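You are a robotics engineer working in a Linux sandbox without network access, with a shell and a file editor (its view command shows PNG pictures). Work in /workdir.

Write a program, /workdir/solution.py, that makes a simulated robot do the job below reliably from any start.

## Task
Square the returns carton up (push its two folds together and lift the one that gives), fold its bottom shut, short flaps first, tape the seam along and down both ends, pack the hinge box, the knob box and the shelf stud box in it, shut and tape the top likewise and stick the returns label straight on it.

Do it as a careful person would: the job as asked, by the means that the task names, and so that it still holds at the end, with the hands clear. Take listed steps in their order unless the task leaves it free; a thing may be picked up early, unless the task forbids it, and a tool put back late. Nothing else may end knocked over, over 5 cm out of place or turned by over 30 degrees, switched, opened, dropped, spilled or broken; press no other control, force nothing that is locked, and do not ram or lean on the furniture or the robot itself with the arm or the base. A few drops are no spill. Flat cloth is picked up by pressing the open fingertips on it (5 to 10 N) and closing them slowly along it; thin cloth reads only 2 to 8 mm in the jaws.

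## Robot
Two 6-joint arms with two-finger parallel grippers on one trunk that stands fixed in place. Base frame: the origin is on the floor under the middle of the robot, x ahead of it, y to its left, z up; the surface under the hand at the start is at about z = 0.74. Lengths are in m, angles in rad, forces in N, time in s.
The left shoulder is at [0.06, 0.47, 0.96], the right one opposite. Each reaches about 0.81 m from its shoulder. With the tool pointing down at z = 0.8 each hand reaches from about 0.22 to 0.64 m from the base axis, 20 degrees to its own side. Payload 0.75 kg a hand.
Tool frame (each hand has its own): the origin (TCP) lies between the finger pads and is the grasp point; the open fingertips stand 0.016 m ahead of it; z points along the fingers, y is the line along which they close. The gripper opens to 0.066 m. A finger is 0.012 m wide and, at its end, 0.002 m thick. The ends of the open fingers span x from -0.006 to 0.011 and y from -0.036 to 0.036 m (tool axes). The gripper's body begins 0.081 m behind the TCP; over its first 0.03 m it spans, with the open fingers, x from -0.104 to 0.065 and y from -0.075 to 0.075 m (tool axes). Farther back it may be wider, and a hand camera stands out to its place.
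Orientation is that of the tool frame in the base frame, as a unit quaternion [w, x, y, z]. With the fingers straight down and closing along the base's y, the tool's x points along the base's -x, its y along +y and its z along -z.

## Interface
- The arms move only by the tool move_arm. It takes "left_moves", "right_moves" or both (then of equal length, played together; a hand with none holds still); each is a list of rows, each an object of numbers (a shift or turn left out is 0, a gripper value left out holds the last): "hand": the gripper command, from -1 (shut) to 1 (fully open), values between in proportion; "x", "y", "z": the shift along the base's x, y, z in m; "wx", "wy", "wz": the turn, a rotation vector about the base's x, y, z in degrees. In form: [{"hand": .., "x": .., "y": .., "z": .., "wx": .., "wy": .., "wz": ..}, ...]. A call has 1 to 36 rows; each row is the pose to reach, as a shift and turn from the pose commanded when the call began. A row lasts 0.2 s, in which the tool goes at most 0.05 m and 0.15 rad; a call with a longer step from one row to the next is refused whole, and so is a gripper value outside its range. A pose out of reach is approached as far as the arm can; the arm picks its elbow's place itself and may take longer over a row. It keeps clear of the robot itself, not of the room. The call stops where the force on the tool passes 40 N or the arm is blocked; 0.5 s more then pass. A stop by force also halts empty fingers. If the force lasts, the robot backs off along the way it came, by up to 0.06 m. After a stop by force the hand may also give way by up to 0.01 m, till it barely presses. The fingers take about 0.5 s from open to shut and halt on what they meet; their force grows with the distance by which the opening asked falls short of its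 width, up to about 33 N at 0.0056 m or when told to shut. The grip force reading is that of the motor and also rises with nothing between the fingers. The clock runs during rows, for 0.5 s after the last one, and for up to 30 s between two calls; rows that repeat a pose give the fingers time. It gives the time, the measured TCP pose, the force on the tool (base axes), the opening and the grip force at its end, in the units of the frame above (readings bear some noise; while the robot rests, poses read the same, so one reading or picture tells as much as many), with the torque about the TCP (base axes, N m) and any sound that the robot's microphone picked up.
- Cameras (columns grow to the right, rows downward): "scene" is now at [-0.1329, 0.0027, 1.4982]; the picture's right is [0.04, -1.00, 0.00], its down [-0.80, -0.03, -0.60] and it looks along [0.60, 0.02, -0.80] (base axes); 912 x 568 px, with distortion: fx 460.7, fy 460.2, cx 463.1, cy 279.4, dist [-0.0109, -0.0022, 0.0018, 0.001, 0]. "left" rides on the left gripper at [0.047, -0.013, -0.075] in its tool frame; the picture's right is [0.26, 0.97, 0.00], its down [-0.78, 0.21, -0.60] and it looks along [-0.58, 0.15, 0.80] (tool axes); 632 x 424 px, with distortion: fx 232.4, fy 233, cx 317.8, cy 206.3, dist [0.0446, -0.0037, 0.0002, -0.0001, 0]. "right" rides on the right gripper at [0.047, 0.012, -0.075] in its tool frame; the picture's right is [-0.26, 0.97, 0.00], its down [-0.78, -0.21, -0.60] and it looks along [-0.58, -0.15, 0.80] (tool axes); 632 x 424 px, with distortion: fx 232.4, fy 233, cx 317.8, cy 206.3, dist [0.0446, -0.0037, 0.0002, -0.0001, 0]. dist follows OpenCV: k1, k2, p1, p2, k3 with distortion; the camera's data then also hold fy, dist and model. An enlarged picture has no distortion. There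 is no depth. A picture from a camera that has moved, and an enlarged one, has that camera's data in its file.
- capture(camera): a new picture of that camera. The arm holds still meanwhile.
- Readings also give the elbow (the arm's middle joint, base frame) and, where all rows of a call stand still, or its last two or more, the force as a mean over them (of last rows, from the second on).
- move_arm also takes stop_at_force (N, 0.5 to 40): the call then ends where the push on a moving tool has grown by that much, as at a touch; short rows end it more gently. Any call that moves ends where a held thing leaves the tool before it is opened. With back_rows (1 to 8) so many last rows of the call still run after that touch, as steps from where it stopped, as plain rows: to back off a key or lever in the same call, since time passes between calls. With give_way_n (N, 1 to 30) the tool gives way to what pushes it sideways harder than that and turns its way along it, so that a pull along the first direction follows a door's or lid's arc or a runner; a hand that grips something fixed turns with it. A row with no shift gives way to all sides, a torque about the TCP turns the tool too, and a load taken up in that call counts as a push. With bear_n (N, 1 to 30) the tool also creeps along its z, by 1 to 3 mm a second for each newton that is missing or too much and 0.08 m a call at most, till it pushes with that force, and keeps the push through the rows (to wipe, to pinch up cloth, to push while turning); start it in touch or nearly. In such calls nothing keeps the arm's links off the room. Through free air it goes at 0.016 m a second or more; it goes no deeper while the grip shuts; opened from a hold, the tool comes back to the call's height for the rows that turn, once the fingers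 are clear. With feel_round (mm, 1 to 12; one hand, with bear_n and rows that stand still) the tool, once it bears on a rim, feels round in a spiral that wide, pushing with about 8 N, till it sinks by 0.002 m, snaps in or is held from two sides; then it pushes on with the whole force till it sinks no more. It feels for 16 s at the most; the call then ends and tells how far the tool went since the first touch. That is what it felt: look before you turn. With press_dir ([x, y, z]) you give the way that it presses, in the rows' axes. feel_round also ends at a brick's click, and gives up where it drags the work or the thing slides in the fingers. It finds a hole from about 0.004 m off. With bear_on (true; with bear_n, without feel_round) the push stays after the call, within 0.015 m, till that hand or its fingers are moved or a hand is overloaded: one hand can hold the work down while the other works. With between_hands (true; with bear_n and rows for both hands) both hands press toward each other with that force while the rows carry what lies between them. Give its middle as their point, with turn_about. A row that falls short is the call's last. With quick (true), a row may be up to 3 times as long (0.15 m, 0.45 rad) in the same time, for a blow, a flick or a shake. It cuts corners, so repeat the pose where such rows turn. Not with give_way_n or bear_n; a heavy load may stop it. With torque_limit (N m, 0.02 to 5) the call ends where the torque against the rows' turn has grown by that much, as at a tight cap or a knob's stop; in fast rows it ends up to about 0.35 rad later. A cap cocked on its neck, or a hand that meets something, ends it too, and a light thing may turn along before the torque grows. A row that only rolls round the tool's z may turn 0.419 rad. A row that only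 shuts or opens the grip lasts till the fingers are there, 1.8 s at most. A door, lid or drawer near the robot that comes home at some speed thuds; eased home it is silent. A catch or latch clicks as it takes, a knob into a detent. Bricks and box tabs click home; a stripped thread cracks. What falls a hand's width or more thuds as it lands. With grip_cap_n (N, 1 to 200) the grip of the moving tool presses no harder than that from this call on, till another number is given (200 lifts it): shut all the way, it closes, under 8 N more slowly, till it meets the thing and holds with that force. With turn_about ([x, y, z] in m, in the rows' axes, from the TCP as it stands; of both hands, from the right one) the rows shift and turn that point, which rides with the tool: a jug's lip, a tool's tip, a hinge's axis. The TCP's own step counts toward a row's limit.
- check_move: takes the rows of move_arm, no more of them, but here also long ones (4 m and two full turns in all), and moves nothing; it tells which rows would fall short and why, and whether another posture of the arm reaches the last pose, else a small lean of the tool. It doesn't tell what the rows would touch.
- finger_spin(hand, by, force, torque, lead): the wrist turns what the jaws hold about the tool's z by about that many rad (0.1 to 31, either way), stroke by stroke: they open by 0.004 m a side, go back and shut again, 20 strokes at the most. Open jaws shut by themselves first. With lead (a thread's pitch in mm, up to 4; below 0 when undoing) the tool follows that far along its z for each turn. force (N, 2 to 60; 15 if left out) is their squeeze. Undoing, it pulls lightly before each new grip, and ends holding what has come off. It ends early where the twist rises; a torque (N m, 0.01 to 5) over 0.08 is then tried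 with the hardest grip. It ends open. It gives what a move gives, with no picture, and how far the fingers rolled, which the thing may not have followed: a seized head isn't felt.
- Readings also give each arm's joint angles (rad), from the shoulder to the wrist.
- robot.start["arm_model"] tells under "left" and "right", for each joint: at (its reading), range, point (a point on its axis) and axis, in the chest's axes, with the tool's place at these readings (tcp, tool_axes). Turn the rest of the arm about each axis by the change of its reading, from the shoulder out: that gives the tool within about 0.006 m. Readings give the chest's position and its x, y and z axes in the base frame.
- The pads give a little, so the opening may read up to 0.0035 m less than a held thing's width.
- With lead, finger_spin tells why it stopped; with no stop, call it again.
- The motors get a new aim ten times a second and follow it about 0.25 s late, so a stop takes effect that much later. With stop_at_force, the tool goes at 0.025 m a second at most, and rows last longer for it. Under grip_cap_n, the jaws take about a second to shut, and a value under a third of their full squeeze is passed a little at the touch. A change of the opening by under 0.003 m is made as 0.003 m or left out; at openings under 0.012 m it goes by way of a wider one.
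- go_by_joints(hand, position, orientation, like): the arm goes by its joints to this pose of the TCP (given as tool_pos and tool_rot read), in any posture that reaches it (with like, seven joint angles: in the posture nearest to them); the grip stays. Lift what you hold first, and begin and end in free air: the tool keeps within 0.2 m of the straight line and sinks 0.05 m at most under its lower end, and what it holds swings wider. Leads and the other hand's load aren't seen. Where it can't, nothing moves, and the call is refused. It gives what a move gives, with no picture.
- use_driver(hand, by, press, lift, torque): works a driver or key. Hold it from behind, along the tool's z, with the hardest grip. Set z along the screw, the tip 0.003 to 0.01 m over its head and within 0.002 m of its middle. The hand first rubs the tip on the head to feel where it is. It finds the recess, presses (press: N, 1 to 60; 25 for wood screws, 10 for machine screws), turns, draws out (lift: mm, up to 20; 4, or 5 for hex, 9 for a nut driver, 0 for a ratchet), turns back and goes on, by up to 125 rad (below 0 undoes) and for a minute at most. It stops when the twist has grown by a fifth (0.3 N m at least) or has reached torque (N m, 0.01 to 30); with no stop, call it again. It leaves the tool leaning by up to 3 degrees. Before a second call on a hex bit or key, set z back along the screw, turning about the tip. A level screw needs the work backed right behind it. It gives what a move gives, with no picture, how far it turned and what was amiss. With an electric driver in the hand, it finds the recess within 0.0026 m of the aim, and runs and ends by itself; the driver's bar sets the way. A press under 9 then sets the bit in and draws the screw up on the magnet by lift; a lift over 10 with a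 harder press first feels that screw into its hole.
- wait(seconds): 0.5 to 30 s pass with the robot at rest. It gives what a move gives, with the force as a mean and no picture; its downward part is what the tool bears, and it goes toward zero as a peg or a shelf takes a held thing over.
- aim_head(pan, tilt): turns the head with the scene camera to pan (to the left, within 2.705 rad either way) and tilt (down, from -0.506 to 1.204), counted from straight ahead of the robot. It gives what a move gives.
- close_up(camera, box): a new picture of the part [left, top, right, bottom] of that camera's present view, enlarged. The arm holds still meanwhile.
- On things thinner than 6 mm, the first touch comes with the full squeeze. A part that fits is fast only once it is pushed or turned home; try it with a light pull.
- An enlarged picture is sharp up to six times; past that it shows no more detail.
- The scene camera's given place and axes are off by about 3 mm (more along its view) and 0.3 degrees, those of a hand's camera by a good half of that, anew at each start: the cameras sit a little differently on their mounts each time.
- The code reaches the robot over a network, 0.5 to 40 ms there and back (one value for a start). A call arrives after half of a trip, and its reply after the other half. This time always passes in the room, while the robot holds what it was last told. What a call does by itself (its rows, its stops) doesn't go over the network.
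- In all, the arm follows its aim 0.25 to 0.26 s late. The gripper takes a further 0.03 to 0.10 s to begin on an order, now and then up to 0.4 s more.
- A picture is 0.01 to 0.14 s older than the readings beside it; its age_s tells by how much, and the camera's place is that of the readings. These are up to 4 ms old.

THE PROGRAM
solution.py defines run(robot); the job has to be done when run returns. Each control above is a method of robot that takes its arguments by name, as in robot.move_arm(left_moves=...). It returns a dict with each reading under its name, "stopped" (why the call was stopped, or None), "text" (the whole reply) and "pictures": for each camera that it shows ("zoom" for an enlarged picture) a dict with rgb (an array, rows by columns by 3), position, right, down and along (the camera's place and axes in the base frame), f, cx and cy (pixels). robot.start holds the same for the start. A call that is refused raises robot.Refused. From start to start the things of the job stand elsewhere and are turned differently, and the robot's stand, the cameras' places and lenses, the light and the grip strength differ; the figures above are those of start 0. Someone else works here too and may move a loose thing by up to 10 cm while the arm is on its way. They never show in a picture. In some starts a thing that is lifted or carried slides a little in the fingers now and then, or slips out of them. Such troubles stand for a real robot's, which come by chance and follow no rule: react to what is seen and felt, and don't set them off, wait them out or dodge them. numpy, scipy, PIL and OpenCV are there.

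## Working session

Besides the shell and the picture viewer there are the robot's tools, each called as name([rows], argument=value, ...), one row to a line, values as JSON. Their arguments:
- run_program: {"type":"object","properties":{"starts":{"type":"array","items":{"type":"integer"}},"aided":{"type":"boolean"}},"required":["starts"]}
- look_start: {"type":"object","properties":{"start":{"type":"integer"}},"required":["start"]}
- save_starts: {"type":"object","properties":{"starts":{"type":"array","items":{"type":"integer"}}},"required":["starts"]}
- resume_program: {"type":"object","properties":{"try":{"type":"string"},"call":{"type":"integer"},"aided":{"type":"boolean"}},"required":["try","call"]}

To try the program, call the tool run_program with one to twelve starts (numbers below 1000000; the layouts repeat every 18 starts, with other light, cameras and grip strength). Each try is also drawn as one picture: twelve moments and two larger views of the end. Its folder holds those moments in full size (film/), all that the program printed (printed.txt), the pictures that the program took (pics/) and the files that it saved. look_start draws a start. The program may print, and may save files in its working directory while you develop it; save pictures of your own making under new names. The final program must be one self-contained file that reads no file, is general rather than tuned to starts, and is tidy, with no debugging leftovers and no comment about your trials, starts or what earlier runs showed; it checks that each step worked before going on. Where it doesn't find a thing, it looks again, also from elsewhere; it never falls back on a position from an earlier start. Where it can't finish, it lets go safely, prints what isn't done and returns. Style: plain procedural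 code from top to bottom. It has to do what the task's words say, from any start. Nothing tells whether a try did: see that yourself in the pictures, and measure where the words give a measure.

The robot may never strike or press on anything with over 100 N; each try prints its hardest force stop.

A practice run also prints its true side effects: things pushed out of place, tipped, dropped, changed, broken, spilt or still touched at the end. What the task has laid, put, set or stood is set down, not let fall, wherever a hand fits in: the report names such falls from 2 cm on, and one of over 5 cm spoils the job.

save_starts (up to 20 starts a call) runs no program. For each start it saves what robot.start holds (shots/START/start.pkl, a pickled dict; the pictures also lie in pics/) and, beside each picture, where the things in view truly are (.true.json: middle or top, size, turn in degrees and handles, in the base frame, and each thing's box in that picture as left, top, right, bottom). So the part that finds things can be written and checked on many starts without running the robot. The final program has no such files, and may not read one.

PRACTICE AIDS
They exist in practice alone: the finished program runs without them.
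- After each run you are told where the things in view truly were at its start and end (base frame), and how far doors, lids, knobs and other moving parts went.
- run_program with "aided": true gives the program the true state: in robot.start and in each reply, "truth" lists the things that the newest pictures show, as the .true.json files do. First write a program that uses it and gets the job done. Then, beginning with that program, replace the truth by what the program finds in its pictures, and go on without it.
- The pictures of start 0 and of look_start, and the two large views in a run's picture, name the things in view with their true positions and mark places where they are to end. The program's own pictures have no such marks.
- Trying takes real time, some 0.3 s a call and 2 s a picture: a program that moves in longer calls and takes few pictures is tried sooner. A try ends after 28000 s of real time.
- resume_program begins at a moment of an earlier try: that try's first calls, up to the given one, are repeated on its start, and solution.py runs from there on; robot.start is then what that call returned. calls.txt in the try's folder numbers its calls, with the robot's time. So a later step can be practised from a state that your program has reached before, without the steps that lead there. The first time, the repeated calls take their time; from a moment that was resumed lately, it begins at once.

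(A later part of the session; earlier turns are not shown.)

```bash
cd /workdir && ./b.sh && cat src/a_base.py src/c_poses.py
```

```text
built
"""Squares up, packs, tapes and labels a returns carton with two arms.

Lengths are in metres and angles in degrees, joint angles in radians. A pose is
(TCP position, tool axes as columns, gripper command or None). For the carton,
u runs along its seam and n points to the left of u. A step that cannot go on
raises RuntimeError; run() then lets go and prints what is left undone.
"""
import cv2
import numpy as np
from scipy.optimize import least_squares, minimize
from scipy.spatial.transform import Rotation

X, Y, Z = np.eye(3)
FLAT = np.array([1.0, 1.0, 0.0])
HANDS = ('left', 'right')
SIDE = {'left': 1, 'right': -1}
TABLE = 0.74

# The arm: upper arm, forearm, wrist to TCP, and the bend in the upper arm.
UPPER, FORE, TOOL, BEND = 0.3059, 0.3, 0.2, 0.1974
REACH = 0.601
TIP = np.array([0.0, 0.0, 0.016])
TIP_EDGE = np.array([0.011, 0.0, 0.016])
FINGERTIP = np.array([0.001, 0.0338, 0.015])
FINGER_END = np.array([(s * x, y, z) for s in (1, -1) for x, y, z in (
    (0.003, 0.033, 0.016), (0.003, 0.0348, 0.016), (0.0145, 0.033, -0.02), (0.0145, 0.0465, -0.02))])
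GRIPPER = np.array(
    [(x, s * y, z) for s in (1, -1) for x, y, z in (
        (0.03, 0.075, -0.081), (-0.03, 0.075, -0.081), (0.03, 0.075, -0.105), (-0.03, 0.075, -0.105),
        (0, 0.075, -0.081), (0.065, 0.025, -0.075), (-0.104, 0.022, -0.081), (-0.12, 0.022, -0.14), (-0.065, 0.022, -0.1),
        (0.04, 0.04, -0.16), (0.04, 0.04, -0.23), (-0.04, 0.04, -0.23))])
FINGERS = np.array(
    [(x, s * y, z) for s in (1, -1) for x, y, z in (
        (0.002, 0.003, 0.016), (0.002, 0.013, -0.02), (0.025, 0.018, -0.055), (-0.025, 0.018, -0.055))])

# The robot, its last readings, the commanded poses and all that has been seen.
S = {}


# ---------------------------------------------------------------- geometry

def vec(*values):
    return np.array(values, float)


def unit(v):
    return np.asarray(v, float) / np.linalg.norm(v)


def sin(degrees):
    return np.sin(np.radians(degrees))


def cos(degrees):
    return np.cos(np.radians(degrees))


def heading(degrees):
    return vec(cos(degrees), sin(degrees), 0)


def bearing(v):
    return np.degrees(np.arctan2(v[1], v[0]))


def wrap(degrees, period=360):
    return (degrees + period / 2) % period - period / 2


def turn(axis, degrees):
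    return Rotation.from_rotvec(unit(axis) * np.radians(degrees)).as_matrix()


def turn_between(a, b):
    """Rotation vector (radians) that takes axes a to axes b."""
    return Rotation.from_matrix(b @ a.T).as_rotvec()


def part_turn(a, b, share):
    return Rotation.from_rotvec(turn_between(a, b) * share).as_matrix() @ a


def at_height(p, z):
    return vec(p[0], p[1], z)


def axes(z, x):
    """Tool axes with the fingers along z and the tool's x as near to x as can be."""
    z = unit(z)
    x = unit(x - z * (x @ z))
    return np.column_stack([x, np.cross(z, x), z])


def leaning(way, lean):
    """Fingers down, tipped by lean toward the level direction way, closing across it."""
    return axes(way * sin(lean) - Z * cos(lean), -way * cos(lean) - Z * sin(lean))


def tip_at(point, R, grip=None, spot=TIP):
    """The pose that puts a spot of the tool on a point."""
    return point - R @ spot, R, grip


def shifted(pose, by):
    return pose[0] + by, pose[1], pose[2]


def gripping(pose, grip):
    return pose[0], pose[1], grip


def jaws(width):
    """Gripper command for an opening."""
    return float(np.clip(width / 0.033 - 1, -1, 1))


# ------------------------------------------------- kinematics and clearance

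def shoulder(hand):
    return vec(0.06, 0.47 * SIDE[hand], 0.96)


def joints(hand, P, R):
    """Azimuth, the slopes of upper arm and forearm and the three wrist angles; and the wrist's distance."""
    wrist = P - TOOL * R[..., 2] - shoulder(hand)
    reach = np.linalg.norm(wrist, axis=-1)
    d = np.clip(reach, 0.05, UPPER + FORE - 1e-4)
    azimuth = np.arctan2(wrist[..., 1], wrist[..., 0])
    slope = np.arctan2(np.hypot(wrist[..., 0], wrist[..., 1]), wrist[..., 2])
    upper = slope - np.arccos((UPPER ** 2 + d * d - FORE ** 2) / (2 * UPPER * d))
    fore = slope + np.arccos((FORE ** 2 + d * d - UPPER ** 2) / (2 * FORE * d))
    base = Rotation.from_euler('ZY', np.stack([azimuth, fore], -1).reshape(-1, 2)).as_matrix()
    M = np.swapaxes(base.reshape(azimuth.shape + (3, 3)), -1, -2) @ R
    return np.stack([azimuth, upper, fore, np.arctan2(M[..., 1, 2], M[..., 0, 2]),
                     np.arccos(np.clip(M[..., 2, 2], -1, 1)), np.arctan2(M[..., 2, 1], -M[..., 2, 0])], -1), reach


def tool_poses(hand, q):
    R = (Rotation.from_euler('ZY', q[:, [0, 2]]) * Rotation.from_euler('ZYZ', q[:, 3:])).as_matrix()
    out = UPPER * np.sin(q[:, 1]) + FORE * np.sin(q[:, 2])
    up = UPPER * np.cos(q[:, 1]) + FORE * np.cos(q[:, 2])
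    return shoulder(hand) + np.stack([out * np.cos(q[:, 0]), out * np.sin(q[:, 0]), up], -1) + TOOL * R[..., 2], R


def block(centre, yaw, length, width, top):
    """An obstacle that stands on the table."""
    return vec(centre[0], centre[1], yaw, length / 2, width / 2, top)


def distance(points, blocks):
    """Distance of each point from the nearest block, below zero inside."""
    nearest = np.full(points.shape[:-1], 1.0)
    for x, y, yaw, a, b, top in blocks:
        dx, dy = points[..., 0] - x, points[..., 1] - y
        gaps = np.stack([np.abs(dx * cos(yaw) + dy * sin(yaw)) - a,
                         np.abs(dy * cos(yaw) - dx * sin(yaw)) - b, points[..., 2] - top])
        nearest = np.minimum(nearest, np.sqrt((np.maximum(gaps, 0) ** 2).sum(0)) + np.minimum(gaps.max(0), 0))
    return nearest


def clearance(points, blocks, shifts):
    """Least distance of the points from the blocks, up to 0.04, for each level shift of them all."""
    least = np.full(len(shifts), 0.04)
    for one in blocks:
        low = points[points[:, 2] < one[5] + 0.04]
        if len(low) and len(shifts):
            least = np.minimum(least, distance(low + shifts[:, None], [one]).min(1))
    return least


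def obstacles(*but):
    return [b for name, blocks in S['blocks'].items() if name not in but for b in blocks]


def hand_points(poses, load=()):
    """Points on the gripper, and on what it holds, for each pose."""
    clouds = []
    for p, R, grip in poses:
        fingers = FINGERS + np.sign(FINGERS) * Y * 0.0165 * (1 + (1 if grip is None else grip))
        clouds.append(p + np.vstack([GRIPPER, fingers, np.reshape(load, (-1, 3))]) @ R.T)
    return np.array(clouds)


def ease(hand, poses, blocks=(), shifts=np.zeros((1, 3)), load=()):
    """Least margin of the poses to the arm's limits and to the blocks, for each shift of them all."""
    P = np.array([pose[0] for pose in poses]) + shifts[:, None]
    q, reach = joints(hand, P, np.array([pose[1] for pose in poses]))
    margin = np.min([REACH - reach, reach - 0.2, 0.15 * (3.0 - np.abs(q[..., 3])),
                     0.15 * (3.0 - np.abs(q[..., 5])), 0.15 * (2.17 - q[..., 4]), 0.15 * (q[..., 4] - 0.15),
                     0.15 * (1.21 + BEND - q[..., 1])], axis=(0, 2))
    hopeful = margin > -0.02
    points = hand_points(poses, load).reshape(-1, 3)
    margin[hopeful] = np.minimum(margin[hopeful], clearance(points, blocks, shifts[hopeful]))
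    return margin


def easiest(hand, ways, blocks, enough=0.02):
    """The margin of the way, a list of poses, that suits the arm best, and its number; earlier ones go first."""
    margins = [min(ease(hand, way, blocks)[0], enough) for way in ways]
    return max(margins), int(np.argmax(margins))


# ------------------------------------------------------------------ motion

def require(condition, trouble):
    if not condition:
        raise RuntimeError(trouble)


def call(control, **arguments):
    robot = S['robot']
    try:
        reply = getattr(robot, control)(**arguments)
    except robot.Refused as refusal:
        raise RuntimeError('the robot refused %s: %s' % (control, refusal))
    if 'left_tool_pos' in reply:
        S['reading'] = reply
    return reply


def as_read(hand):
    w, x, y, z = S['reading'][hand + '_tool_rot']
    return vec(*S['reading'][hand + '_tool_pos']), Rotation.from_quat([x, y, z, w]).as_matrix(), None


def offset(hand, pose, sign=1):
    """Where the hand truly is when its motors read this pose; with sign -1, what they read when it is there."""
    q = joints(hand, *pose[:2])[0]
    P, R = tool_poses(hand, np.array([q, q + sign * S['joint offsets'][hand]]))
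    return pose[0] + P[1] - P[0], R[1], pose[2]


def measured(hand):
    return offset(hand, as_read(hand))


def opening(hand):
    return S['reading'][hand + '_opening']


def force(hand):
    return vec(*S['reading'][hand + '_contact_force'])


def untrimmed(hand):
    (p, R), (dp, dR) = S['command'][hand], S['trim'][hand]
    return p - dp, dR.T @ R, None


def aim(hand, by=(0, 0, 0), grip=None):
    """The pose that the hand was last sent to, shifted by some."""
    p, R, _ = offset(hand, untrimmed(hand))
    return p + by, R, grip


def lag(hand):
    """How far the working point, the TCP or the tape gun's roller, is held back from its command."""
    spot = roller_in_hand() if S['busy'][hand] == 'tape gun' else np.zeros(3)
    (p, R), (at, has, _) = S['command'][hand], as_read(hand)
    return p - at + (R - has) @ spot


def within_reach(hand, p, R):
    wrist = p - TOOL * R[:, 2] - shoulder(hand)
    return p - wrist * max(1 - (REACH - 0.004) / np.linalg.norm(wrist), 0)


def take_stock(hands, fell_short):
    """After a stop the command is the measured pose; after a row that fell short it has to be set so."""
    for hand in hands:
        S['command'][hand], S['trim'][hand] = as_read(hand)[:2], (np.zeros(3), np.eye(3))
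        if fell_short:
            try:
                call('go_by_joints', hand=hand, position=list(S['reading'][hand + '_tool_pos']),
                     orientation=list(S['reading'][hand + '_tool_rot']), like=list(S['reading'][hand + '_joint angles']))
            except RuntimeError as refusal:
                print(refusal)


def drive(ways, speed=0.2, spin=40, **options):
    """Takes the hands through poses, as their motors read them, straight and in step. False if they stopped short."""
    rows = {hand: [] for hand in ways}
    last = {hand: S['command'][hand] for hand in ways}
    for i in range(max(map(len, ways.values()))):
        goals = {}
        for hand, way in ways.items():
            p, R, grip = way[min(i, len(way) - 1)]
            R = S['trim'][hand][1] @ R
            goals[hand] = within_reach(hand, p + S['trim'][hand][0], R), R, grip
        steps = max(1, int(np.ceil(5 * max(
            max(np.linalg.norm(p - last[hand][0]) / speed,
                np.degrees(np.linalg.norm(turn_between(last[hand][1], R))) / spin)
            for hand, (p, R, _) in goals.items()) - 1e-6)))
        for hand, (p, R, grip) in goals.items():
            p0, R0 = last[hand]
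            rows[hand] += [(p0 + (p - p0) * k / steps, part_turn(R0, R, k / steps), grip) for k in range(1, steps + 1)]
            last[hand] = p, R
    for first in range(0, max(map(len, rows.values())), 36):
        arguments = {}
        for hand in ways:
            p0, R0 = S['command'][hand]
            arguments[hand + '_moves'] = [
                dict(zip(('x', 'y', 'z', 'wx', 'wy', 'wz'), np.r_[p - p0, np.degrees(turn_between(R0, R))].tolist()),
                     **({} if grip is None else {'hand': float(grip)}))
                for p, R, grip in rows[hand][first:first + 36]]
        reply = call('move_arm', **arguments, **options)
        S['stopped'] = reply['stopped']
        if reply['stopped'] or 'short by' in reply['text']:
            take_stock(HANDS if reply['stopped'] else ways, not reply['stopped'])
            return False
        for hand in ways:
            S['command'][hand] = rows[hand][first:first + 36][-1][:2]
    return True


def move(left=None, right=None, **options):
    """Takes each hand to a pose or through a list of them."""
    return drive({hand: [offset(hand, pose, -1) for pose in (way if isinstance(way, list) else [way])]
                  for hand, way in zip(HANDS, (left, right)) if way}, **options)


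def move_both(pairs, **options):
    return move([pair[0] for pair in pairs], [pair[1] for pair in pairs], **options)


def nudge(hands, by, **options):
    return move(**{hand: aim(hand, by) for hand in hands}, **options)


def grip(hands, command, squeeze=200):
    return move(**{hand: [aim(hand, grip=command)] * 5 for hand in hands}, grip_cap_n=squeeze)


def retrim(hand, dp, dR=np.eye(3)):
    """Adds to the offset that the hand's later poses get, and gives the pose to send it to anew."""
    goal = aim(hand)
    S['trim'][hand] = S['trim'][hand][0] + dp, dR @ S['trim'][hand][1]
    return goal


def settle(hands):
    """Trims the command until the soft arm reads where it was sent."""
    for _ in range(2):
        goals = {}
        for hand in hands:
            (p, R, _), (at, has, _) = aim(hand), measured(hand)
            if np.linalg.norm(p - at) > 0.003 or np.linalg.norm(turn_between(has, R)) > 0.03:
                goals[hand] = retrim(hand, np.clip(p - at, -0.035, 0.035), R @ has.T)
        if not goals:
            return
        move(**goals)


def bear_through(pairs, most):
    """Takes both hands through their poses under a load, making up for their give. False if that passes most."""
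    for pair in pairs:
        if not move_both([pair], speed=0.06) or max(np.linalg.norm(lag(hand)) for hand in HANDS) > most:
            return False
        for hand in HANDS:
            retrim(hand, 0.7 * (aim(hand)[0] - measured(hand)[0]))
    return True


def lower(hand, pose):
    """Feels its way down to a pose, making up for the arm's drift. False if something holds the hand up."""
    for _ in range(16):
        miss = pose[0] - measured(hand)[0]
        if miss[2] > -0.002 or lag(hand)[2] < -0.015 or force(hand)[2] > 18:
            break
        move(**{hand: (aim(hand)[0] + miss * FLAT * 0.7 + Z * max(miss[2], -0.009), pose[1], None)}, speed=0.05)
    retrim(hand, aim(hand)[0] - measured(hand)[0])
    return miss[2] > -0.009


def posture(hand, pose, bent_back=False):
    """Joint angles for a pose, with the wrist bent the usual way or back."""
    q = joints(hand, *pose[:2])[0]
    return np.r_[q[:3], q[3] - np.pi * np.sign(q[3]), -q[4], q[5] - np.pi * np.sign(q[5])] if bent_back else q


def swing(hand, a, b):
    """Poses, a row apart, from one posture to another with all joints turning evenly."""
    P, R = tool_poses(hand, np.linspace(a, b, 101))
    turns = Rotation.from_matrix(R[1:] @ np.swapaxes(R[:-1], 1, 2)).magnitude()
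    rows = np.cumsum(np.r_[0, np.maximum(np.linalg.norm(np.diff(P, axis=0), axis=1) / 0.045, turns / 0.14)])
    shares = np.interp(np.linspace(0, rows[-1], int(rows[-1]) + 2)[1:], rows, np.linspace(0, 1, 101))
    return [(p, R, None) for p, R in zip(*tool_poses(hand, a + np.outer(shares, b - a)))]


def raised(hand, pose, by):
    """The pose lifted, and drawn in toward the shoulder as far as the reach demands."""
< truncated lines 393-429 >
            return settle(goals if exact else [])
        require(not S['stopped'], 'an arm was stopped on its way')
    require(all(np.linalg.norm(measured(hand)[0] - goal[0]) < 0.025 for hand, goal in goals.items()), 'an arm falls short')


def rest_pose(hand):
    out = heading(35 * SIDE[hand])
    return at_height(shoulder(hand) + out * 0.27, 1.03), leaning(out, 0), 1


def stand_clear(hands=HANDS):
    if hands:
        travel(**{hand: rest_pose(hand) for hand in hands}, exact=False)


def press(hands, depth, most=0.08):
    """Lowers the hands from free air until each has stalled and is held back by depth. False if one meets nothing.

    An arm at rest may stick for the first 0.02 of its command, so that much is not taken for a touch.
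    """
    held, step = {hand: -0.02 for hand in hands}, max(depth / 2, 0.004)
    for _ in range(int(most / step) + 1):
        steps = {hand: np.clip(depth - held[hand], 0.003, step) for hand in hands
                 if (held[hand] < depth - 0.001 or lag(hand)[2] > -depth / 2) and force(hand)[2] < 22}
        if not steps:
            return True
        before = {hand: lag(hand)[2] for hand in steps}
        if not move(**{hand: aim(hand, -Z * steps[hand]) for hand in steps}, speed=0.05):
            break
        for hand in steps:
            grown = before[hand] - lag(hand)[2]
            held[hand] = held[hand] + grown if grown > steps[hand] * 0.45 or held[hand] > 0.006 else 0
    return False


def pinch_between(way, depth):
    """Brings the hands together, the right one along way, until what is between them holds them back by depth."""
    held = 0
    for _ in range(8):
        before = (lag('right') - lag('left')) @ way
        move(aim('left', -way * 0.003), aim('right', way * 0.003), speed=0.05)
        grown = (lag('right') - lag('left')) @ way - before
        held = held + grown if grown > 0.0036 or held > 0.005 else 0
        if held > depth:
            return


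def start_up(robot):
    S.update(robot=robot, reading=robot.start, load={hand: () for hand in HANDS},
             busy={hand: None for hand in HANDS})
    S['gun in hand'], S['gun astray'], S['flaps'] = GUN_AS_TAKEN, False, (0, 0)
    S['eye offsets'], S['joint offsets'] = np.zeros(6), {hand: np.zeros(6) for hand in HANDS}
    S['command'] = {hand: as_read(hand)[:2] for hand in HANDS}
    S['trim'] = {hand: (np.zeros(3), np.eye(3)) for hand in HANDS}
    S['blocks'] = {'robot': [block((-0.1, 0), 0, 0.57, 1.4, 0.83)]
                   + [block(shoulder(hand), 0, 0.14, 0.14, 1.0) for hand in HANDS]}


# ------------------------------------------------------ poses for the steps
# Each function gives poses, or (left, right) pairs of them, for a carton whose middle is at O and whose seam
# has the heading yaw. The same poses serve to choose the places to work at and to do the work.

def dragging(hand, point, lean, swerve=0):
    """Shut fingertips on a point, leaning out from the shoulder."""
    return tip_at(point, leaning(heading(bearing(point - shoulder(hand)) + swerve), lean), -1, TIP_EDGE)


def showing(hand, x, y, way, lean, roll):
    """Open fingers over the table, side on to the head."""
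    side = SIDE[hand]
    return tip_at(vec(x, y * side - 0.05, 0.875), leaning(heading(way * side), lean) @ turn(Z, roll * side), 1)


def on_box(centre, way, lean, above, grip):
    """Fingers astride a box whose length lies along way."""
    return tip_at(at_height(centre, TABLE + 0.015 + above) + way * 0.017, leaning(way, lean), grip)


def at_folds(F, yaw, gap, skew=0):
    """Open fingertips against the two folds of the lying carton, whose walls stand at skew."""
    u, share = heading(yaw), max(skew - 25, 0) / 65
    return (tip_at(F - u * (0.185 + gap), leaning(u, 45 + 5 * share), 1),
            tip_at(F + u * (0.035 + gap + 0.15 * cos(skew)) + Z * 0.15 * sin(skew), leaning(-u, 30 + 25 * share), 1))


def on_flap(hinge, yaw, rise, grip):
    """Pinches a flap that points from its hinge toward the robot, risen by some degrees."""
    along = Z * sin(rise) - heading(yaw + 90) * cos(rise)
    return hinge + along * 0.055, axes(-along, heading(yaw)), grip


def upper_hinge(F, yaw, skew):
    """Where the upper bottom flap of the lying tube is hinged."""
    return F + heading(yaw) * (0.15 * cos(skew) - 0.075) - heading(yaw + 90) * 0.05 + Z * (0.004 + 0.15 * sin(skew))


def standing_up(O, skew):
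    """Carries the upper bottom flap of the lying tube up and over, so that it comes to stand around O."""
    height = 0.15 * sin(skew)
    feet = at_height(O, TABLE) - X * height / 2 - Y * 0.04 * cos(skew)
    radius, last = np.hypot(0.175, height), np.degrees(np.arctan2(0.175, -height))
    return [on_flap(feet + (Z * sin(a) - X * cos(a)) * radius, -90, rise, -1)
            for a, rise in zip(np.linspace(75, last, 5), np.linspace(75, 88, 5))]


def short_flap_pinch(O, yaw, skew, lean, grip, bends=(0, 0)):
    """Fingers astride both short flaps of the standing tube, which are bent inward by some degrees."""
    u, e = heading(yaw), heading(yaw + skew)
    pair = []
    for s, bend in zip((-1, 1), bends):
        out = np.cross(e, Z) * s
        along = Z * cos(lean) + out * sin(lean)
        pair.append((O + u * s * 0.1115 - e * 0.015 + Z * 0.048 + (Z * cos(bend) - out * sin(bend)) * 0.055,
                     turn(np.cross(e, along), 22) @ axes(-along, -e), grip))
    return pair


def folding(O, way, half, angle, radius, lean):
    """Open fingers on the backs of two facing flaps that stand at an angle; way runs from the left to the right one."""
    spot = vec(-0.006 + 0.017 * np.clip((angle - 30) / 50, 0, 1), 0, 0.016)
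    return [tip_at(O + Z * 0.05 - inward * half + (inward * sin(angle) + Z * cos(angle)) * radius
                   + (Z * sin(angle) - inward * cos(angle)) * 0.0035, leaning(inward, lean), 1, spot)
            for inward in (way, -way)]


def first_folds(O, yaw):
    return [folding(O - Z * 0.002, heading(yaw), 0.11, *stage) for stage in (
        (-25, 0.062, 38), (15, 0.062, 38), (35, 0.06, 38), (55, 0.055, 38), (75, 0.05, 38), (110, 0.042, 38),
        (138, 0.04, 32))]


def deep_folds(O, yaw):
    """Shut fingertips push the short flaps on, down between the standing long ones and out toward their walls."""
    u, n = heading(yaw), heading(yaw + 90)
    return [[tip_at(O + Z * 0.0475 + n * 0.03 - inward * 0.11 + (inward * sin(angle) + Z * cos(angle)) * radius
                    + (Z * sin(angle) - inward * cos(angle)) * 0.005, axes(n * 0.32 + inward * slant - Z, -n), -1)
             for inward in (u, -u)] for angle, radius, slant in (
        (40, 0.055, 0.35), (70, 0.05, 0.35), (95, 0.047, 0.32), (120, 0.043, 0.24), (145, 0.04, 0.12), (170, 0.04, 0.03))]


def closing(O, yaw, angle, backer=None):
    """Open fingers on the backs of both long flaps; a backer stays against its wall instead."""
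    return [folding(O + Z * 0.001 + heading(yaw) * 0.01, heading(yaw - 90), 0.075,
                    *((0, -0.015, 45) if hand == backer else (angle, 0.064 - angle * 1e-4, 55)))[i]
            for i, hand in enumerate(HANDS)]


def turning(O, yaw, corner, gap, shut=True):
    """Open fingers astride two opposite corners; corner is the heading in which the left one of these points.

    The hands lie flatter and lower on a carton that is not shut, to keep off its standing flaps.
    """
    u, n, out = heading(yaw), heading(yaw + 90), heading(corner)
    lean, height = (38, 0.025) if shut else (58, -0.005)
    swerve = np.clip(90 - corner, -28, 28)
    spot = u * HALF_LONG * np.sign(out @ u) + n * HALF_WIDE * np.sign(out @ n) + out * gap - heading(corner - swerve) * 0.033
    way, middle = heading(corner + swerve), O + Z * height
    return tip_at(middle + spot, leaning(-way, lean), 1), tip_at(middle - spot, leaning(way, lean), 1)


def turning_round(O, shut=True):
    """The ends of the strokes that turn the carton all the way round."""
    return [turning(O, corner - side, corner, 0.025, shut) for corner in (44, 136) for side in (45, 135)]


def lid(O):
    """The middle of the carton's shut upper face."""
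    return O + Z * 0.055


def on_lid(O, yaw, along, across, above, hand, grip):
    """Fingertips on the shut long flaps, reaching in from the hand's side."""
    n = heading(yaw + 90)
    return tip_at(lid(O) + heading(yaw) * along + n * across + Z * above, leaning(-n * SIDE[hand], 58), grip, TIP_EDGE)


def holding_seam(O, yaw, above):
    """The left fingers come down along the swing of their flap, lie across the near half of the seam and keep both flaps down."""
    return on_lid(O, yaw, -0.071, max(0.4 * above - 0.029, -0.021), above, 'left', 0)


def backing(O, yaw, gap):
    """The open left fingertips stand behind the near wall, opposite the tape gun's roller."""
    u = heading(yaw)
    return tip_at(lid(O) - u * (HALF_LONG + gap) - Z * 0.03, leaning(u, 28), 1, vec(-0.006, 0, 0.016))


def gun_axes(yaw, tilt):
    nose = heading(yaw) * cos(tilt) - Z * sin(tilt)
    top = heading(yaw) * sin(tilt) + Z * cos(tilt)
    return np.column_stack([nose, top, np.cross(nose, top)])


def gun_in_hand():
    """The gun's middle and axes in the right tool's frame."""
    return S['gun in hand']


def roller_in_hand():
    offset, in_hand = gun_in_hand()
    return offset + in_hand @ ROLLER


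def gun_load():
    offset, in_hand = gun_in_hand()
    return offset + np.vstack([gun_parts()['roll'][::3], gun_parts()['roller'][::5]]) @ in_hand.T


def holding_gun(point, R, spot=ROLLER):
    """The right hand's pose that gives the gun the axes R and puts a spot of it on a point."""
    offset, in_hand = gun_in_hand()
    return tip_at(point, R @ in_hand.T, -1, offset + in_hand @ spot)


def rolling_up(gun, swerve):
    """From the gun on its side, the right hand rolls it upright on its nose, and lifts it."""
    middle, R = lying_gun(*gun)
    nose, upright = middle + R @ NOSE, gun_axes(swerve, 40)
    return ([holding_gun(nose + Z * 0.005 * min(share * 10, 1), part_turn(R, upright, share), NOSE)
             for share in np.linspace(0, 0.7, 8)] + [holding_gun(nose + vec(-0.05, 0, 0.08), upright, NOSE)])


def hanging(gun, goal, side, lean):
    """The right hand lifts the gun by its handle's end, and lowers it at goal so that its nose trails and it lies down."""
    (middle, R), (there, Q) = lying_gun(*gun), lying_gun(*goal)
    down = leaning(Q[:, 0] * side * gun[3] * goal[3], 0)
    return ([(middle + R @ GUN_END + Z * up, leaning(R[:, 0] * side, lean), -1) for up in (-0.005, 0.15, 0.31)]
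            + [(there + Q @ (GUN_END + X * on) + Z * up, turn(np.cross(Q[:, 0], Z), tilt) @ down, -1) for on, up, tilt in (
                (0.2, 0.3, 0), (0.2, 0.29, 40), (0.13, 0.262, 40), (0.06, 0.24, 40), (-0.02, 0.19, 35), (-0.02, 0.12, 20), (0, 0, 0))])


def taping(O, yaw, along, above, tilt=96):
    """The gun, nose down, with its roller's axle this far along the seam and over the lid.

    At the usual tilt the push on the lid shows as a torque on the grip, but not as one that pries it open.
    """
    return holding_gun(lid(O) + heading(yaw) * along + Z * above, gun_axes(yaw, tilt))


def rolling_over(O, yaw, roll, gap, pitch):
    """The left fingertips are the pivot; the open right hand rolls the carton by the other long wall.

    Only the very ends of the fingers grip on card, so the right hand has to stay nearly square to the wall.
    """
    n, up = heading(yaw + 90), Z * cos(roll) + heading(yaw) * sin(roll)
    R, middle = axes(n * cos(pitch) - up * sin(pitch), -up * cos(pitch) - n * sin(pitch)), O + up * 0.016
    return (tip_at(middle + n * (HALF_WIDE + gap) + Z * 0.004, leaning(heading(yaw * 0.5 - 80), 62), -1),
            tip_at(middle - n * (HALF_WIDE + gap), R, 1, vec(0.002, 0, 0.016)))


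def flipping(start, end, yaw, gap=0):
    high = at_height(start, 0.945), at_height(end, 0.935)
    stages = ([(start, 180, -10)] + [(high[0] + (high[1] - high[0]) * k, 180 - 180 * k, 6 * k - 3) for k in np.linspace(0, 1, 13)]
              + [(end + Z * 0.02, 0, 5), (end, 0, 7)])
    return [rolling_over(O, yaw, roll, gap, pitch) for O, roll, pitch in stages]


def beside(O, yaw, across, above, lean):
    """Open fingertips at both sides of the seam."""
    n = heading(yaw + 90)
    return [tip_at(O + Z * above + n * s * across, leaning(-n * s, lean), 1) for s in (1, -1)]


def spreading(O, yaw):
    return [beside(O, yaw, *stage) for stage in (
        (0.04, 0.15, 45), (0.04, 0.103, 42), (0.09, 0.098, 40), (0.115, 0.078, 35), (0.12, 0.053, 32), (0.117, 0.03, 30))]


def in_carton(O, yaw, along, above, across=0):
    """The left hand with a box across the open carton, this far above its floor; near an end it leans off the flap."""
    n = heading(yaw + 90)
    middle = O + heading(yaw) * along + n * (across - 0.003)
    p, R, _ = on_box(middle, -n, 16, 0.007 + above, None)
    lean = turn(n, 600 * (np.clip(along, -0.027, 0.027) - along))
    return at_height(middle, p[2]) + lean @ ((p - middle) * FLAT), lean @ R, None


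def entering(O, yaw):
    """The left hand brings a box in over the spread long flap, between the standing short ones."""
    return [in_carton(O, yaw, 0, above, across) for above, across in ((0.175, 0.2), (0.17, 0.07), (0.125, 0))]


def short_folds(O, yaw):
    """Shut fingertips reach in from the sides: the left behind the near flap, the right behind the far one."""
    u = heading(yaw)
    stages = [(angle, np.interp(angle, (50, 130), (0.058, 0.046)), np.interp(angle, (0, 140), (45, 20)))
              for angle in (-30, *range(0, 161, 10))]
    return [[tip_at(O + Z * 0.0475 - inward * 0.11 + (inward * sin(angle) + Z * cos(angle)) * radius
                    + (Z * sin(angle) - inward * cos(angle)) * 0.006, leaning(heading(yaw + way), lean), -1)
             for inward, way in ((u, -65), (-u, 82))] for angle, radius, lean in stages]


def long_folds(O, yaw):
    """The long flaps are started from outside, those of the top from below, as they have been spread."""
    start = ([closing(O, yaw, -45)] if O[2] == BOTTOM_UP else
             [beside(O, yaw, *stage) for stage in ((0.175, 0.06, 55), (0.135, 0.068, 55), (0.11, 0.098, 55))])
    return start + [closing(O, yaw, angle) for angle in range(0, 33, 4)]


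def holding_label(point, yaw, pitch, grip):
    """The left hand, closing up and down, with its fingers pitched down along the heading yaw."""
    z = heading(yaw) * cos(pitch) - Z * sin(pitch)
    return point, axes(z, heading(yaw + 90)), grip


def at_feeder(label, along, above, pitch, swerve):
    """Half open fingertips, one over the other, this far in from the label's free end."""
    centre, yaw = label
    R = holding_label(centre, yaw + swerve, pitch, None)[1]
    return tip_at(centre + heading(yaw) * (along - LABEL_LONG / 2) + Z * above, R, 0.4)


def label_spot(O, yaw):
    return lid(O) + heading(yaw + 90) * 0.03


def dabbing(point, yaw):
    return tip_at(point, leaning(heading(yaw + 90), 30), -1, TIP_EDGE)
```

```bash
cd /workdir && cat src/e_find.py src/f_boxes.py src/z_run.py
```

```text
# ---------------------------------------------------------- keeping track

def face(pan, tilt=0.9):
    if S.get('gaze') != (pan, tilt):
        call('aim_head', pan=pan, tilt=tilt)
        S['gaze'] = pan, tilt
    return look()


def search(what, finder):
    """Looks for a thing from the head; if need be with the empty hands out of the way and from other angles."""
    found = finder(face(-0.1))
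    if found:
        return found
    stand_clear([hand for hand in HANDS if not S['busy'][hand]])
    for gaze in ((-0.1, 0.95), (-0.5, 0.9), (0.3, 0.9), (-0.1, 0.7)):
        found = finder(face(*gaze))
        if found:
            face(-0.1)
            return found
    raise RuntimeError('I cannot find ' + what)


def see(what, finder, place):
    """Finds a thing in an enlarged view of where it was, else by a search."""
    if what in S:
        found = finder(look_close(place(S[what]), 0.3))
        if found and np.linalg.norm(place(found) - place(S[what])) < 0.06:
            S[what] = found
            return found
    found = search('the ' + what, finder)
    S[what] = finder(look_close(place(found), 0.3)) or found
    return S[what]


def box_block(name, centre, yaw):
    return block(centre, yaw, *BOXES[name][1:3], TABLE + BOXES[name][3])


def see_box(name):
    """Finds a box from the head or, where something hides it, with the left hand's camera."""
    try:
        see(name, lambda picture: find_box(picture, name), lambda found: found[0])
    except RuntimeError:
        S[name] = peer_for_box(name)
    S['blocks'][name] = [box_block(name, *S[name])]
    return S[name]


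def peer_for_box(name):
    last = [S[name][0]] if name in S else []
    for spot in last + [vec(x, y, 0) for y in (0.3, 0.1, -0.1) for x in (0.3, 0.5)]:
        way = unit((spot - shoulder('left')) * FLAT)
        pose = raised('left', tip_at(at_height(spot, 0.96) - way * 0.06, leaning(way, 10), 1), 0.01)
        if ease('left', [pose], obstacles())[0] > 0:
            travel(left=pose, exact=False)
            found = find_box(look('left'), name)
            if found:
                return found
    raise RuntimeError('I cannot find the ' + name)


def see_label():
    centre, yaw = see('label', find_label, lambda found: found[0])
    S['blocks']['feeder'] = [block(centre + heading(yaw) * 0.026, yaw, 0.12, 0.118, LABEL_HEIGHT),
                             block(centre, yaw, LABEL_LONG, LABEL_WIDE, LABEL_HEIGHT)]
    return centre, yaw


def see_gun():
    found = see('tape gun', find_gun, lambda found: lying_gun(*found)[0])
    middle, R = lying_gun(*found)
    S['blocks']['gun'] = [block(middle + R @ spot, found[2], length, width, TABLE + 0.058) for spot, length, width in (
        (ROLL, 0.1, 0.1), (vec(-0.09, -0.0175, 0), 0.13, 0.024), (vec(0.11, -0.035, 0), 0.09, 0.06))]
    return found


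def note_carton(O, yaw, shape):
    """Notes where the carton is; shape holds the corners of its panels for a carton over the origin along x."""
    size = np.ptp(shape, axis=(0, 1))
    S['carton'], S['carton shape'] = (O, yaw), shape
    S['blocks']['carton'] = [block(O, yaw, size[0], size[1], shape[..., 2].max() + 0.004)]


def see_carton(parts, z, rest=(), steps=(), stiffness=0.0):
    """Finds the carton by a model of it; gives the model's values after x, y and yaw."""
    O, yaw = S['carton']

    def finder(picture):
        values, match = find_carton(picture, parts, (O[0], O[1], yaw, *rest), (0.01, 0.01, 4, *steps), stiffness)
        return match > 0.82 and list(values)

    x, y, yaw, *rest = finder(look_close(at_height(O, z + 0.03), 0.46)) or search('the carton', finder)
    note_carton(vec(x, y, z), yaw, parts(0, 0, 0, *rest))
    return rest


def approach(left=None, right=None):
    """Brings the hands up to the carton as it was last seen, and makes sure that it has not been moved meanwhile."""
    travel(left, right)
    (O, yaw), shape = S['carton'], S['carton shape']
    (x, y, now), match = find_carton(look_close(O + Z * 0.03, 0.46), lambda x, y, yaw: shape @ turn(Z, yaw).T + (x, y, 0),
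                                     (O[0], O[1], yaw), (0.01, 0.01, 4))
    if match > 0.82 and (np.hypot(x - O[0], y - O[1]) > 0.016 or abs(now - yaw) > 8):
        note_carton(vec(x, y, O[2]), now, shape)
        raise RuntimeError('the carton has been moved')


def see_flat():
    see_carton(lambda x, y, yaw: lying_panels(x, y, yaw, 2), TABLE)
    return S['carton']


def see_tube(skew):
    """Finds the carton on its feet with all flaps open; gives the angle between its walls and its short flaps' bends."""
    skew, *flaps = see_carton(lambda *values: standing_panels(BOTTOM_UP, *values), BOTTOM_UP, (skew, 0, 0, 0, 0),
                              (8, 10, 10, 10, 10), vec(0, 0, 0, 0, 1, 1, 1, 1) * 0.001)
    return skew, flaps[2:]


def see_standing():
    """Finds the squared carton, whose upper flaps stand about as noted (long ones, short ones)."""
    z, (long, short) = S['carton'][0][2], S['flaps']
    if min(long, short) >= 90:
        see_carton(lambda x, y, yaw: standing_panels(z, x, y, yaw, 90, 90, 90, 90, 90), z)
    else:
        see_carton(lambda x, y, yaw, *flaps: standing_panels(z, x, y, yaw, 90, *flaps), z, (long, long, short, short),
                   (10, 10, 10, 10), vec(0, 0, 0, 1, 1, 1, 1) * 0.001)
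    return S['carton']


def survey():
    stand_clear()
    S['near edge'], S['left edge'], S['blocks']['leaflet'], S['drawings'] = search('the table', find_table)
    see_label()
    see_gun()
    for name in BOXES:
        see_box(name)
    card = search('the carton', lambda picture: patches(morph(picture['card'], cv2.MORPH_OPEN, 3), 1))[0]
    S['carton'] = on_level(S['scene view'], middle_of(card), TABLE), -90
    see_flat()
    see_flat()


def adopt(offsets):
    S['eye offsets'] = offsets[:6]
    for hand, (azimuth, upper, elbow, *wrist) in zip(HANDS, offsets[6:].reshape(2, 6)):
        S['joint offsets'][hand] = vec(azimuth, upper, upper + elbow, *wrist)


def calibrate():
    """Shows the fingertips to the head in many poses, and finds from that how its camera and the joints are off."""
    adopt(np.zeros(18))
    sightings = []
    for stance in ((0.38, 0.4, -70, 10, 0), (0.36, 0.34, 30, 10, 0), (0.36, 0.36, -120, 35, 0), (0.46, 0.3, -130, 20, -60),
                   (0.46, 0.16, -100, 35, 0), (0.42, 0.1, -120, 40, -45), (0.42, 0.1, -90, 60, 0), (0.36, 0.1, -90, 65, 80),
                   (0.4, 0.1, -60, 45, 45), (0.36, 0.1, -90, 15, 0)):
        poses = {hand: showing(hand, *stance) for hand in HANDS if ease(hand, [showing(hand, *stance)], obstacles())[0] > 0.01}
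        if poses:
            travel(**poses, exact=False)
        for hand in poses:
            picture = look_close(as_read(hand)[0], 0.2)
            for side in (1, -1):
                pixel = find_fingertip(picture, as_read(hand), side)
                if pixel is not None:
                    camera = {key: picture[key] for key in ('position', 'right', 'down', 'along', 'f', 'cx', 'cy')}
                    sightings.append((hand, as_read(hand), side, camera, pixel))
    require(min(sum(seen[0] == hand for seen in sightings) for hand in HANDS) > 4, 'I cannot see my fingertips')
    usual = np.r_[0.003, 0.003, 0.007, np.radians([0.3, 0.3, 0.3] + [0.4, 0.4, 0.4, 2, 2, 3] * 2)]

    def misfit(shares):
        adopt(shares * usual)
        misses = []
        for hand, pose, side, camera, pixel in sightings:
            p, R, _ = offset(hand, pose)
            miss = (project(true_view(camera, 'scene'), p + R @ (FINGERTIP * (1, side, 1))) - pixel) / camera['f'] / 0.002
            misses.append(miss / np.sqrt(1 + np.linalg.norm(miss) / 2))
        return np.concatenate(misses + [shares])

    adopt(least_squares(misfit, np.zeros(18), max_nfev=15).x * usual)


def get_bearings():
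    persist(survey)
    persist(calibrate)
    persist(survey)
    plan_work()


# --------------------------------------------------------------- the boxes


def astride(centre, yaw, grasp, above, grip):
    """Fingers astride a box in a grasp: by how much they are turned from its length, their lean, and how far they hold back."""
    turned, lean, back = grasp
    return on_box(centre - heading(yaw + 180 * round(turned / 180)) * back, heading(yaw + turned), lean, above, grip)


def box_grasp(hand, centre, yaw, blocks, grasps=NEAT_GRASPS):
    """The margin of the best grasp on a box, and that grasp."""
    room, best = easiest(hand, [[astride(centre, yaw, grasp, above, 1) for above in (0, 0.06)] for grasp in grasps], blocks, 0.012)
    return room, grasps[best]


def rough_grasps(name):
    """A narrow box may be taken askew; it turns straight between the fingers."""
    askew = min(1100 * (0.063 - BOXES[name][2]), 25)
    return [(end + askew * k, lean, 0.02 * abs(k) or back) for k in (0, 0.6, -0.6, 1, -1) for back in (0, 0.025)[:2 - bool(k)]
            for lean in (16, 28, 40, 50) for end in (0, 180)]


def take_box(hand, name, grasp):
    """Picks a box up, aiming by the hand's own camera."""
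    centre, yaw = S[name]
    _, length, width, height = BOXES[name]
    travel(**{hand: astride(centre, yaw, grasp, 0.06, 1)})
    for above in (0.04, None):
        found = find_box(look(hand), name)
        require(found and np.linalg.norm(found[0] - centre) < 0.03, 'the %s is not under the hand' % name)
        centre, yaw = found[0], yaw + wrap(found[1] - yaw, 180)
        if above:
            move(**{hand: astride(centre, yaw, grasp, above, 1)})
            settle([hand])
    move(**{hand: astride(centre, yaw, grasp, 0.033, 1)}, speed=0.06)
    require(lower(hand, astride(centre, yaw, grasp, 0, 1)), 'a finger has landed on or beside the ' + name)
    grip([hand], -1, 15)
    require(0.022 < opening(hand) < 0.06, 'the fingers have missed the ' + name)
    p, R, _ = measured(hand)
    S['load'][hand] = (cuboid(centre, turn(Z, yaw + grasp[0]), vec(length, width, height)) - p) @ R
    S['busy'][hand], S['taken at'] = name, aim(hand)
    del S['blocks'][name]
    require(move(**{hand: raised(hand, aim(hand), 0.05)}, speed=0.12), 'the %s has slipped' % name)


def set_down(hand, pose):
    """Lowers the held box from just above the pose until it stands, and opens the fingers a little."""
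    name = S['busy'][hand]
    move(**{hand: shifted(pose, Z * 0.016)}, speed=0.1)
    settle([hand])
    for _ in range(12):
        if measured(hand)[0][2] < pose[0][2] - 0.005 or force(hand)[2] > 8:
            break
        nudge([hand], -Z * 0.004, speed=0.05)
    require(opening(hand) > 0.022, 'the %s has slipped' % name)
    require(measured(hand)[0][2] < pose[0][2] + 0.014, 'the %s has landed on something' % name)
    grip([hand], jaws(opening(hand) + 0.012))
    S['busy'][hand], S['load'][hand] = None, ()


def put_box_back(hand):
    travel(**{hand: shifted(S['taken at'], Z * 0.05)}, exact=False)
    set_down(hand, S['taken at'])


def leeway(name, spots, yaw):
    """How well a box could stay at each spot: clear of the work, in the left hand's reach for packing, and in sight."""
    blocks = obstacles(name, 'carton') + [block(*S['packing place'], 0.24, 0.3, 0.9)]
    reach = np.max([ease('left', [astride(0 * Z, yaw, grasp, above, 1) for above in (0, 0.06)], blocks, spots)
                    for grasp in NEAT_GRASPS], axis=0)
    apart = clearance(S['work room'], [box_block(name, 0 * Z, yaw)], -spots)
    hidden = clearance(np.outer((0.02, 0.06, 0.11), (-0.75, -0.38, 1)) + Z * 0.77, blocks, spots) < 0.01
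    return np.minimum(reach - 0.006, apart - 0.015) - 0.006 * hidden


def parking_place(hand, name, grasp):
    """The best place at which this hand can put a box down: its leeway, the middle and the box's heading."""
    spots = np.array([(x, y, 0) for x in np.arange(S['near edge'] + 0.05, 0.6, 0.02)
                      for y in np.arange(-0.16, S['left edge'] - 0.05, 0.02)])
    blocks, best = obstacles(name), (-1, None)
    for yaw in range(-150, 181, 30):
        room = np.minimum(ease(hand, [astride(0 * Z, yaw, (0, *grasp[1:]), above, 1) for above in (0, 0.06)], blocks, spots),
                          clearance(np.array(footprint(yaw, 0.06, 0.05)), blocks, spots))
        free = spots[room > 0.006]
        if len(free):
            later = leeway(name, free, yaw)
            scores = (np.minimum(later, 0.02) + 0.5 * np.minimum(room[room > 0.006], 0.02)
                      - 0.01 * np.linalg.norm(free - S[name][0] * FLAT, axis=1) + 0.01 * free[:, 1])
            k = scores.argmax()
            best = max(best, (scores[k], (later[k], free[k], yaw)), key=lambda found: found[0])
    return best[1]


def drag_box(name):
    """Slides a box that is hard to grasp to where that is easy, with a fingertip on its top. False if it cannot."""
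    centre, yaw = S[name]
    top, blocks = at_height(centre, TABLE + BOXES[name][3]), obstacles(name)
    body = footprint(yaw, BOXES[name][1] / 2, BOXES[name][2] / 2) + centre * FLAT
    for by in (heading(a) * far for far in (0.04, 0.07, 0.11) for a in range(180, 540, 30)):
        if (clearance(body, blocks, np.outer((0.4, 0.7, 1), by)).min() > 0.003 and centre[0] + by[0] > S['near edge'] + 0.04
                and max(box_grasp(hand, centre + by, yaw, blocks, rough_grasps(name)[:16])[0] for hand in HANDS) > 0.0115):
            for hand in HANDS:
                ways = [[dragging(hand, top + shift, lean, swerve) for shift in (Z * 0.03, 0 * Z, by)]
                        for lean in (15, 28, 40) for swerve in (0, 35, -35, 70, -70)]
                room, best = easiest(hand, ways, blocks)
                if room > 0.008:
                    travel(**{hand: ways[best][0]})
                    require(press([hand], 0.007), 'the fingertip has missed the ' + name)
                    nudge([hand], by + unit(by) * 0.008, speed=0.04)
                    nudge([hand], Z * 0.05)
                    stand_clear([hand])
                    return True


def shift_box(name):
    """Moves a box one step toward a place where it may stay. False if there is no better place for it."""
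    centre, yaw = see_box(name)
    options = [(*box_grasp(hand, centre, yaw, obstacles(name), rough_grasps(name)), hand) for hand in HANDS]
    room, grasp, hand = max(options, key=lambda option: min(option[0], 0.01))
    if room > 0.01 or not drag_box(name):
        require(room > -0.002, 'no hand can get at the ' + name)
        place = parking_place(hand, name, grasp)
        if not place or place[0] < leeway(name, (centre * FLAT)[None], yaw)[0] + 0.006:
            return False
        take_box(hand, name, grasp)
        pose = astride(*place[1:], (0, *grasp[1:]), 0, None)
        travel(**{hand: shifted(pose, Z * 0.05)}, exact=False)
        set_down(hand, pose)
        S[name] = at_height(place[1], centre[2]), place[2]
        S['blocks'][name] = [box_block(name, *S[name])]
        move(**{hand: raised(hand, aim(hand), 0.06)})
        stand_clear([hand])
    see_box(name)
    return True


def clear_boxes():
    """Moves the boxes that are in the way or hard to reach, those first that are easiest to take."""
    settled = []
    for _ in range(10):
        names = [name for name in BOXES if name not in settled and leeway(name, (S[name][0] * FLAT)[None], S[name][1])[0] < 0]
        if names:
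            name = max(names, key=lambda name: box_grasp('left', *S[name], obstacles(name), rough_grasps(name)[:8])[0])
            settled = [] if persist(shift_box, name) else settled + [name]


# ------------------------------------------------------------------ the job

def back_out(hand):
    """Lifts the hand a little; near the carton, so far that it and its load are clear of any flap."""
    points = hand_points([aim(hand)], S['load'][hand])[0]
    near = points[distance(points * FLAT, S['blocks'].get('carton', [])) < 0.03, 2]
    rise = max(S['carton'][0][2] + 0.135 - near.min(), 0.05) if len(near) else 0.05
    move(**{hand: raised(hand, aim(hand), rise)}, speed=0.12)


def let_go(hands=HANDS):
    """Lays down what the hands still hold, opens them and brings them to rest."""
    call('wait', seconds=1.5)
    for hand in hands:
        held = S['busy'][hand]
        if held == 'tape gun' and opening(hand) > 0.01 or held in BOXES and opening(hand) > 0.022:
            back_out(hand)
            try:
                put_gun_back() if held == 'tape gun' else put_box_back(hand)
                continue
            except RuntimeError:
                if S['busy'][hand] and opening(hand) > 0.01:
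                    take_stock([hand], True)
                    press([hand], 0.006, 0.3)
        S['busy'][hand], S['load'][hand] = None, ()
        if held != 'seam':
            grip([hand], max(jaws(opening(hand) + 0.02), 0))
    for hand in hands:
        back_out(hand)
    stand_clear(hands)


def persist(action, *arguments, hands=HANDS):
    """Runs an action that starts from what it sees; after trouble, lets go and runs it anew, three times in all."""
    for _ in range(2):
        try:
            return action(*arguments)
        except RuntimeError as trouble:
            print('Trying again, because', trouble)
            let_go(hands)
    return action(*arguments)


def square_up():
    persist(push_folds)
    persist(stand_up)
    persist(make_square)


def shut_bottom():
    if S['flaps'][1] < 70:
        lay_short_flaps()
    if S['flaps'][1] < 90:
        arrange(to_fold_short, [-90])
        sink_short_flaps()
    arrange(to_shut(BOTTOM_UP), SEAM_YAWS)
    fold_long()


def pack():
    persist(turn_over)
    persist(spread_flaps)
    for name, along, above in PACKING:
        persist(pack_box, name, along, above)


def shut_top():
    if S['flaps'][1] < 90:
        if S['flaps'][0] > -30:
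            spread_flaps()
        fold_short()
    fold_long()


def label():
    arrange(to_label, SEAM_YAWS)
    S['label depth'] = 0
    persist(take_label)
    stick_label()


def run(robot):
    start_up(robot)
    steps = [('finding the things', get_bearings), ('clearing the table', clear_boxes),
             ('squaring the carton up', square_up), ('folding its bottom shut', lambda: persist(shut_bottom)),
             ('taping its bottom', tape_seam), ('packing the boxes', pack),
             ('folding its top shut', lambda: persist(shut_top)), ('taping its top', tape_seam), ('labelling it', label)]
    try:
        while steps:
            steps[0][1]()
            del steps[0]
        print('The carton is packed, taped and labelled.')
    except RuntimeError as trouble:
        print('Stopped, because %s. Not done: %s.' % (trouble, ', '.join(what for what, _ in steps)))
        try:
            let_go()
        except RuntimeError as trouble:
            print('The hands are not at rest, because', trouble)
```

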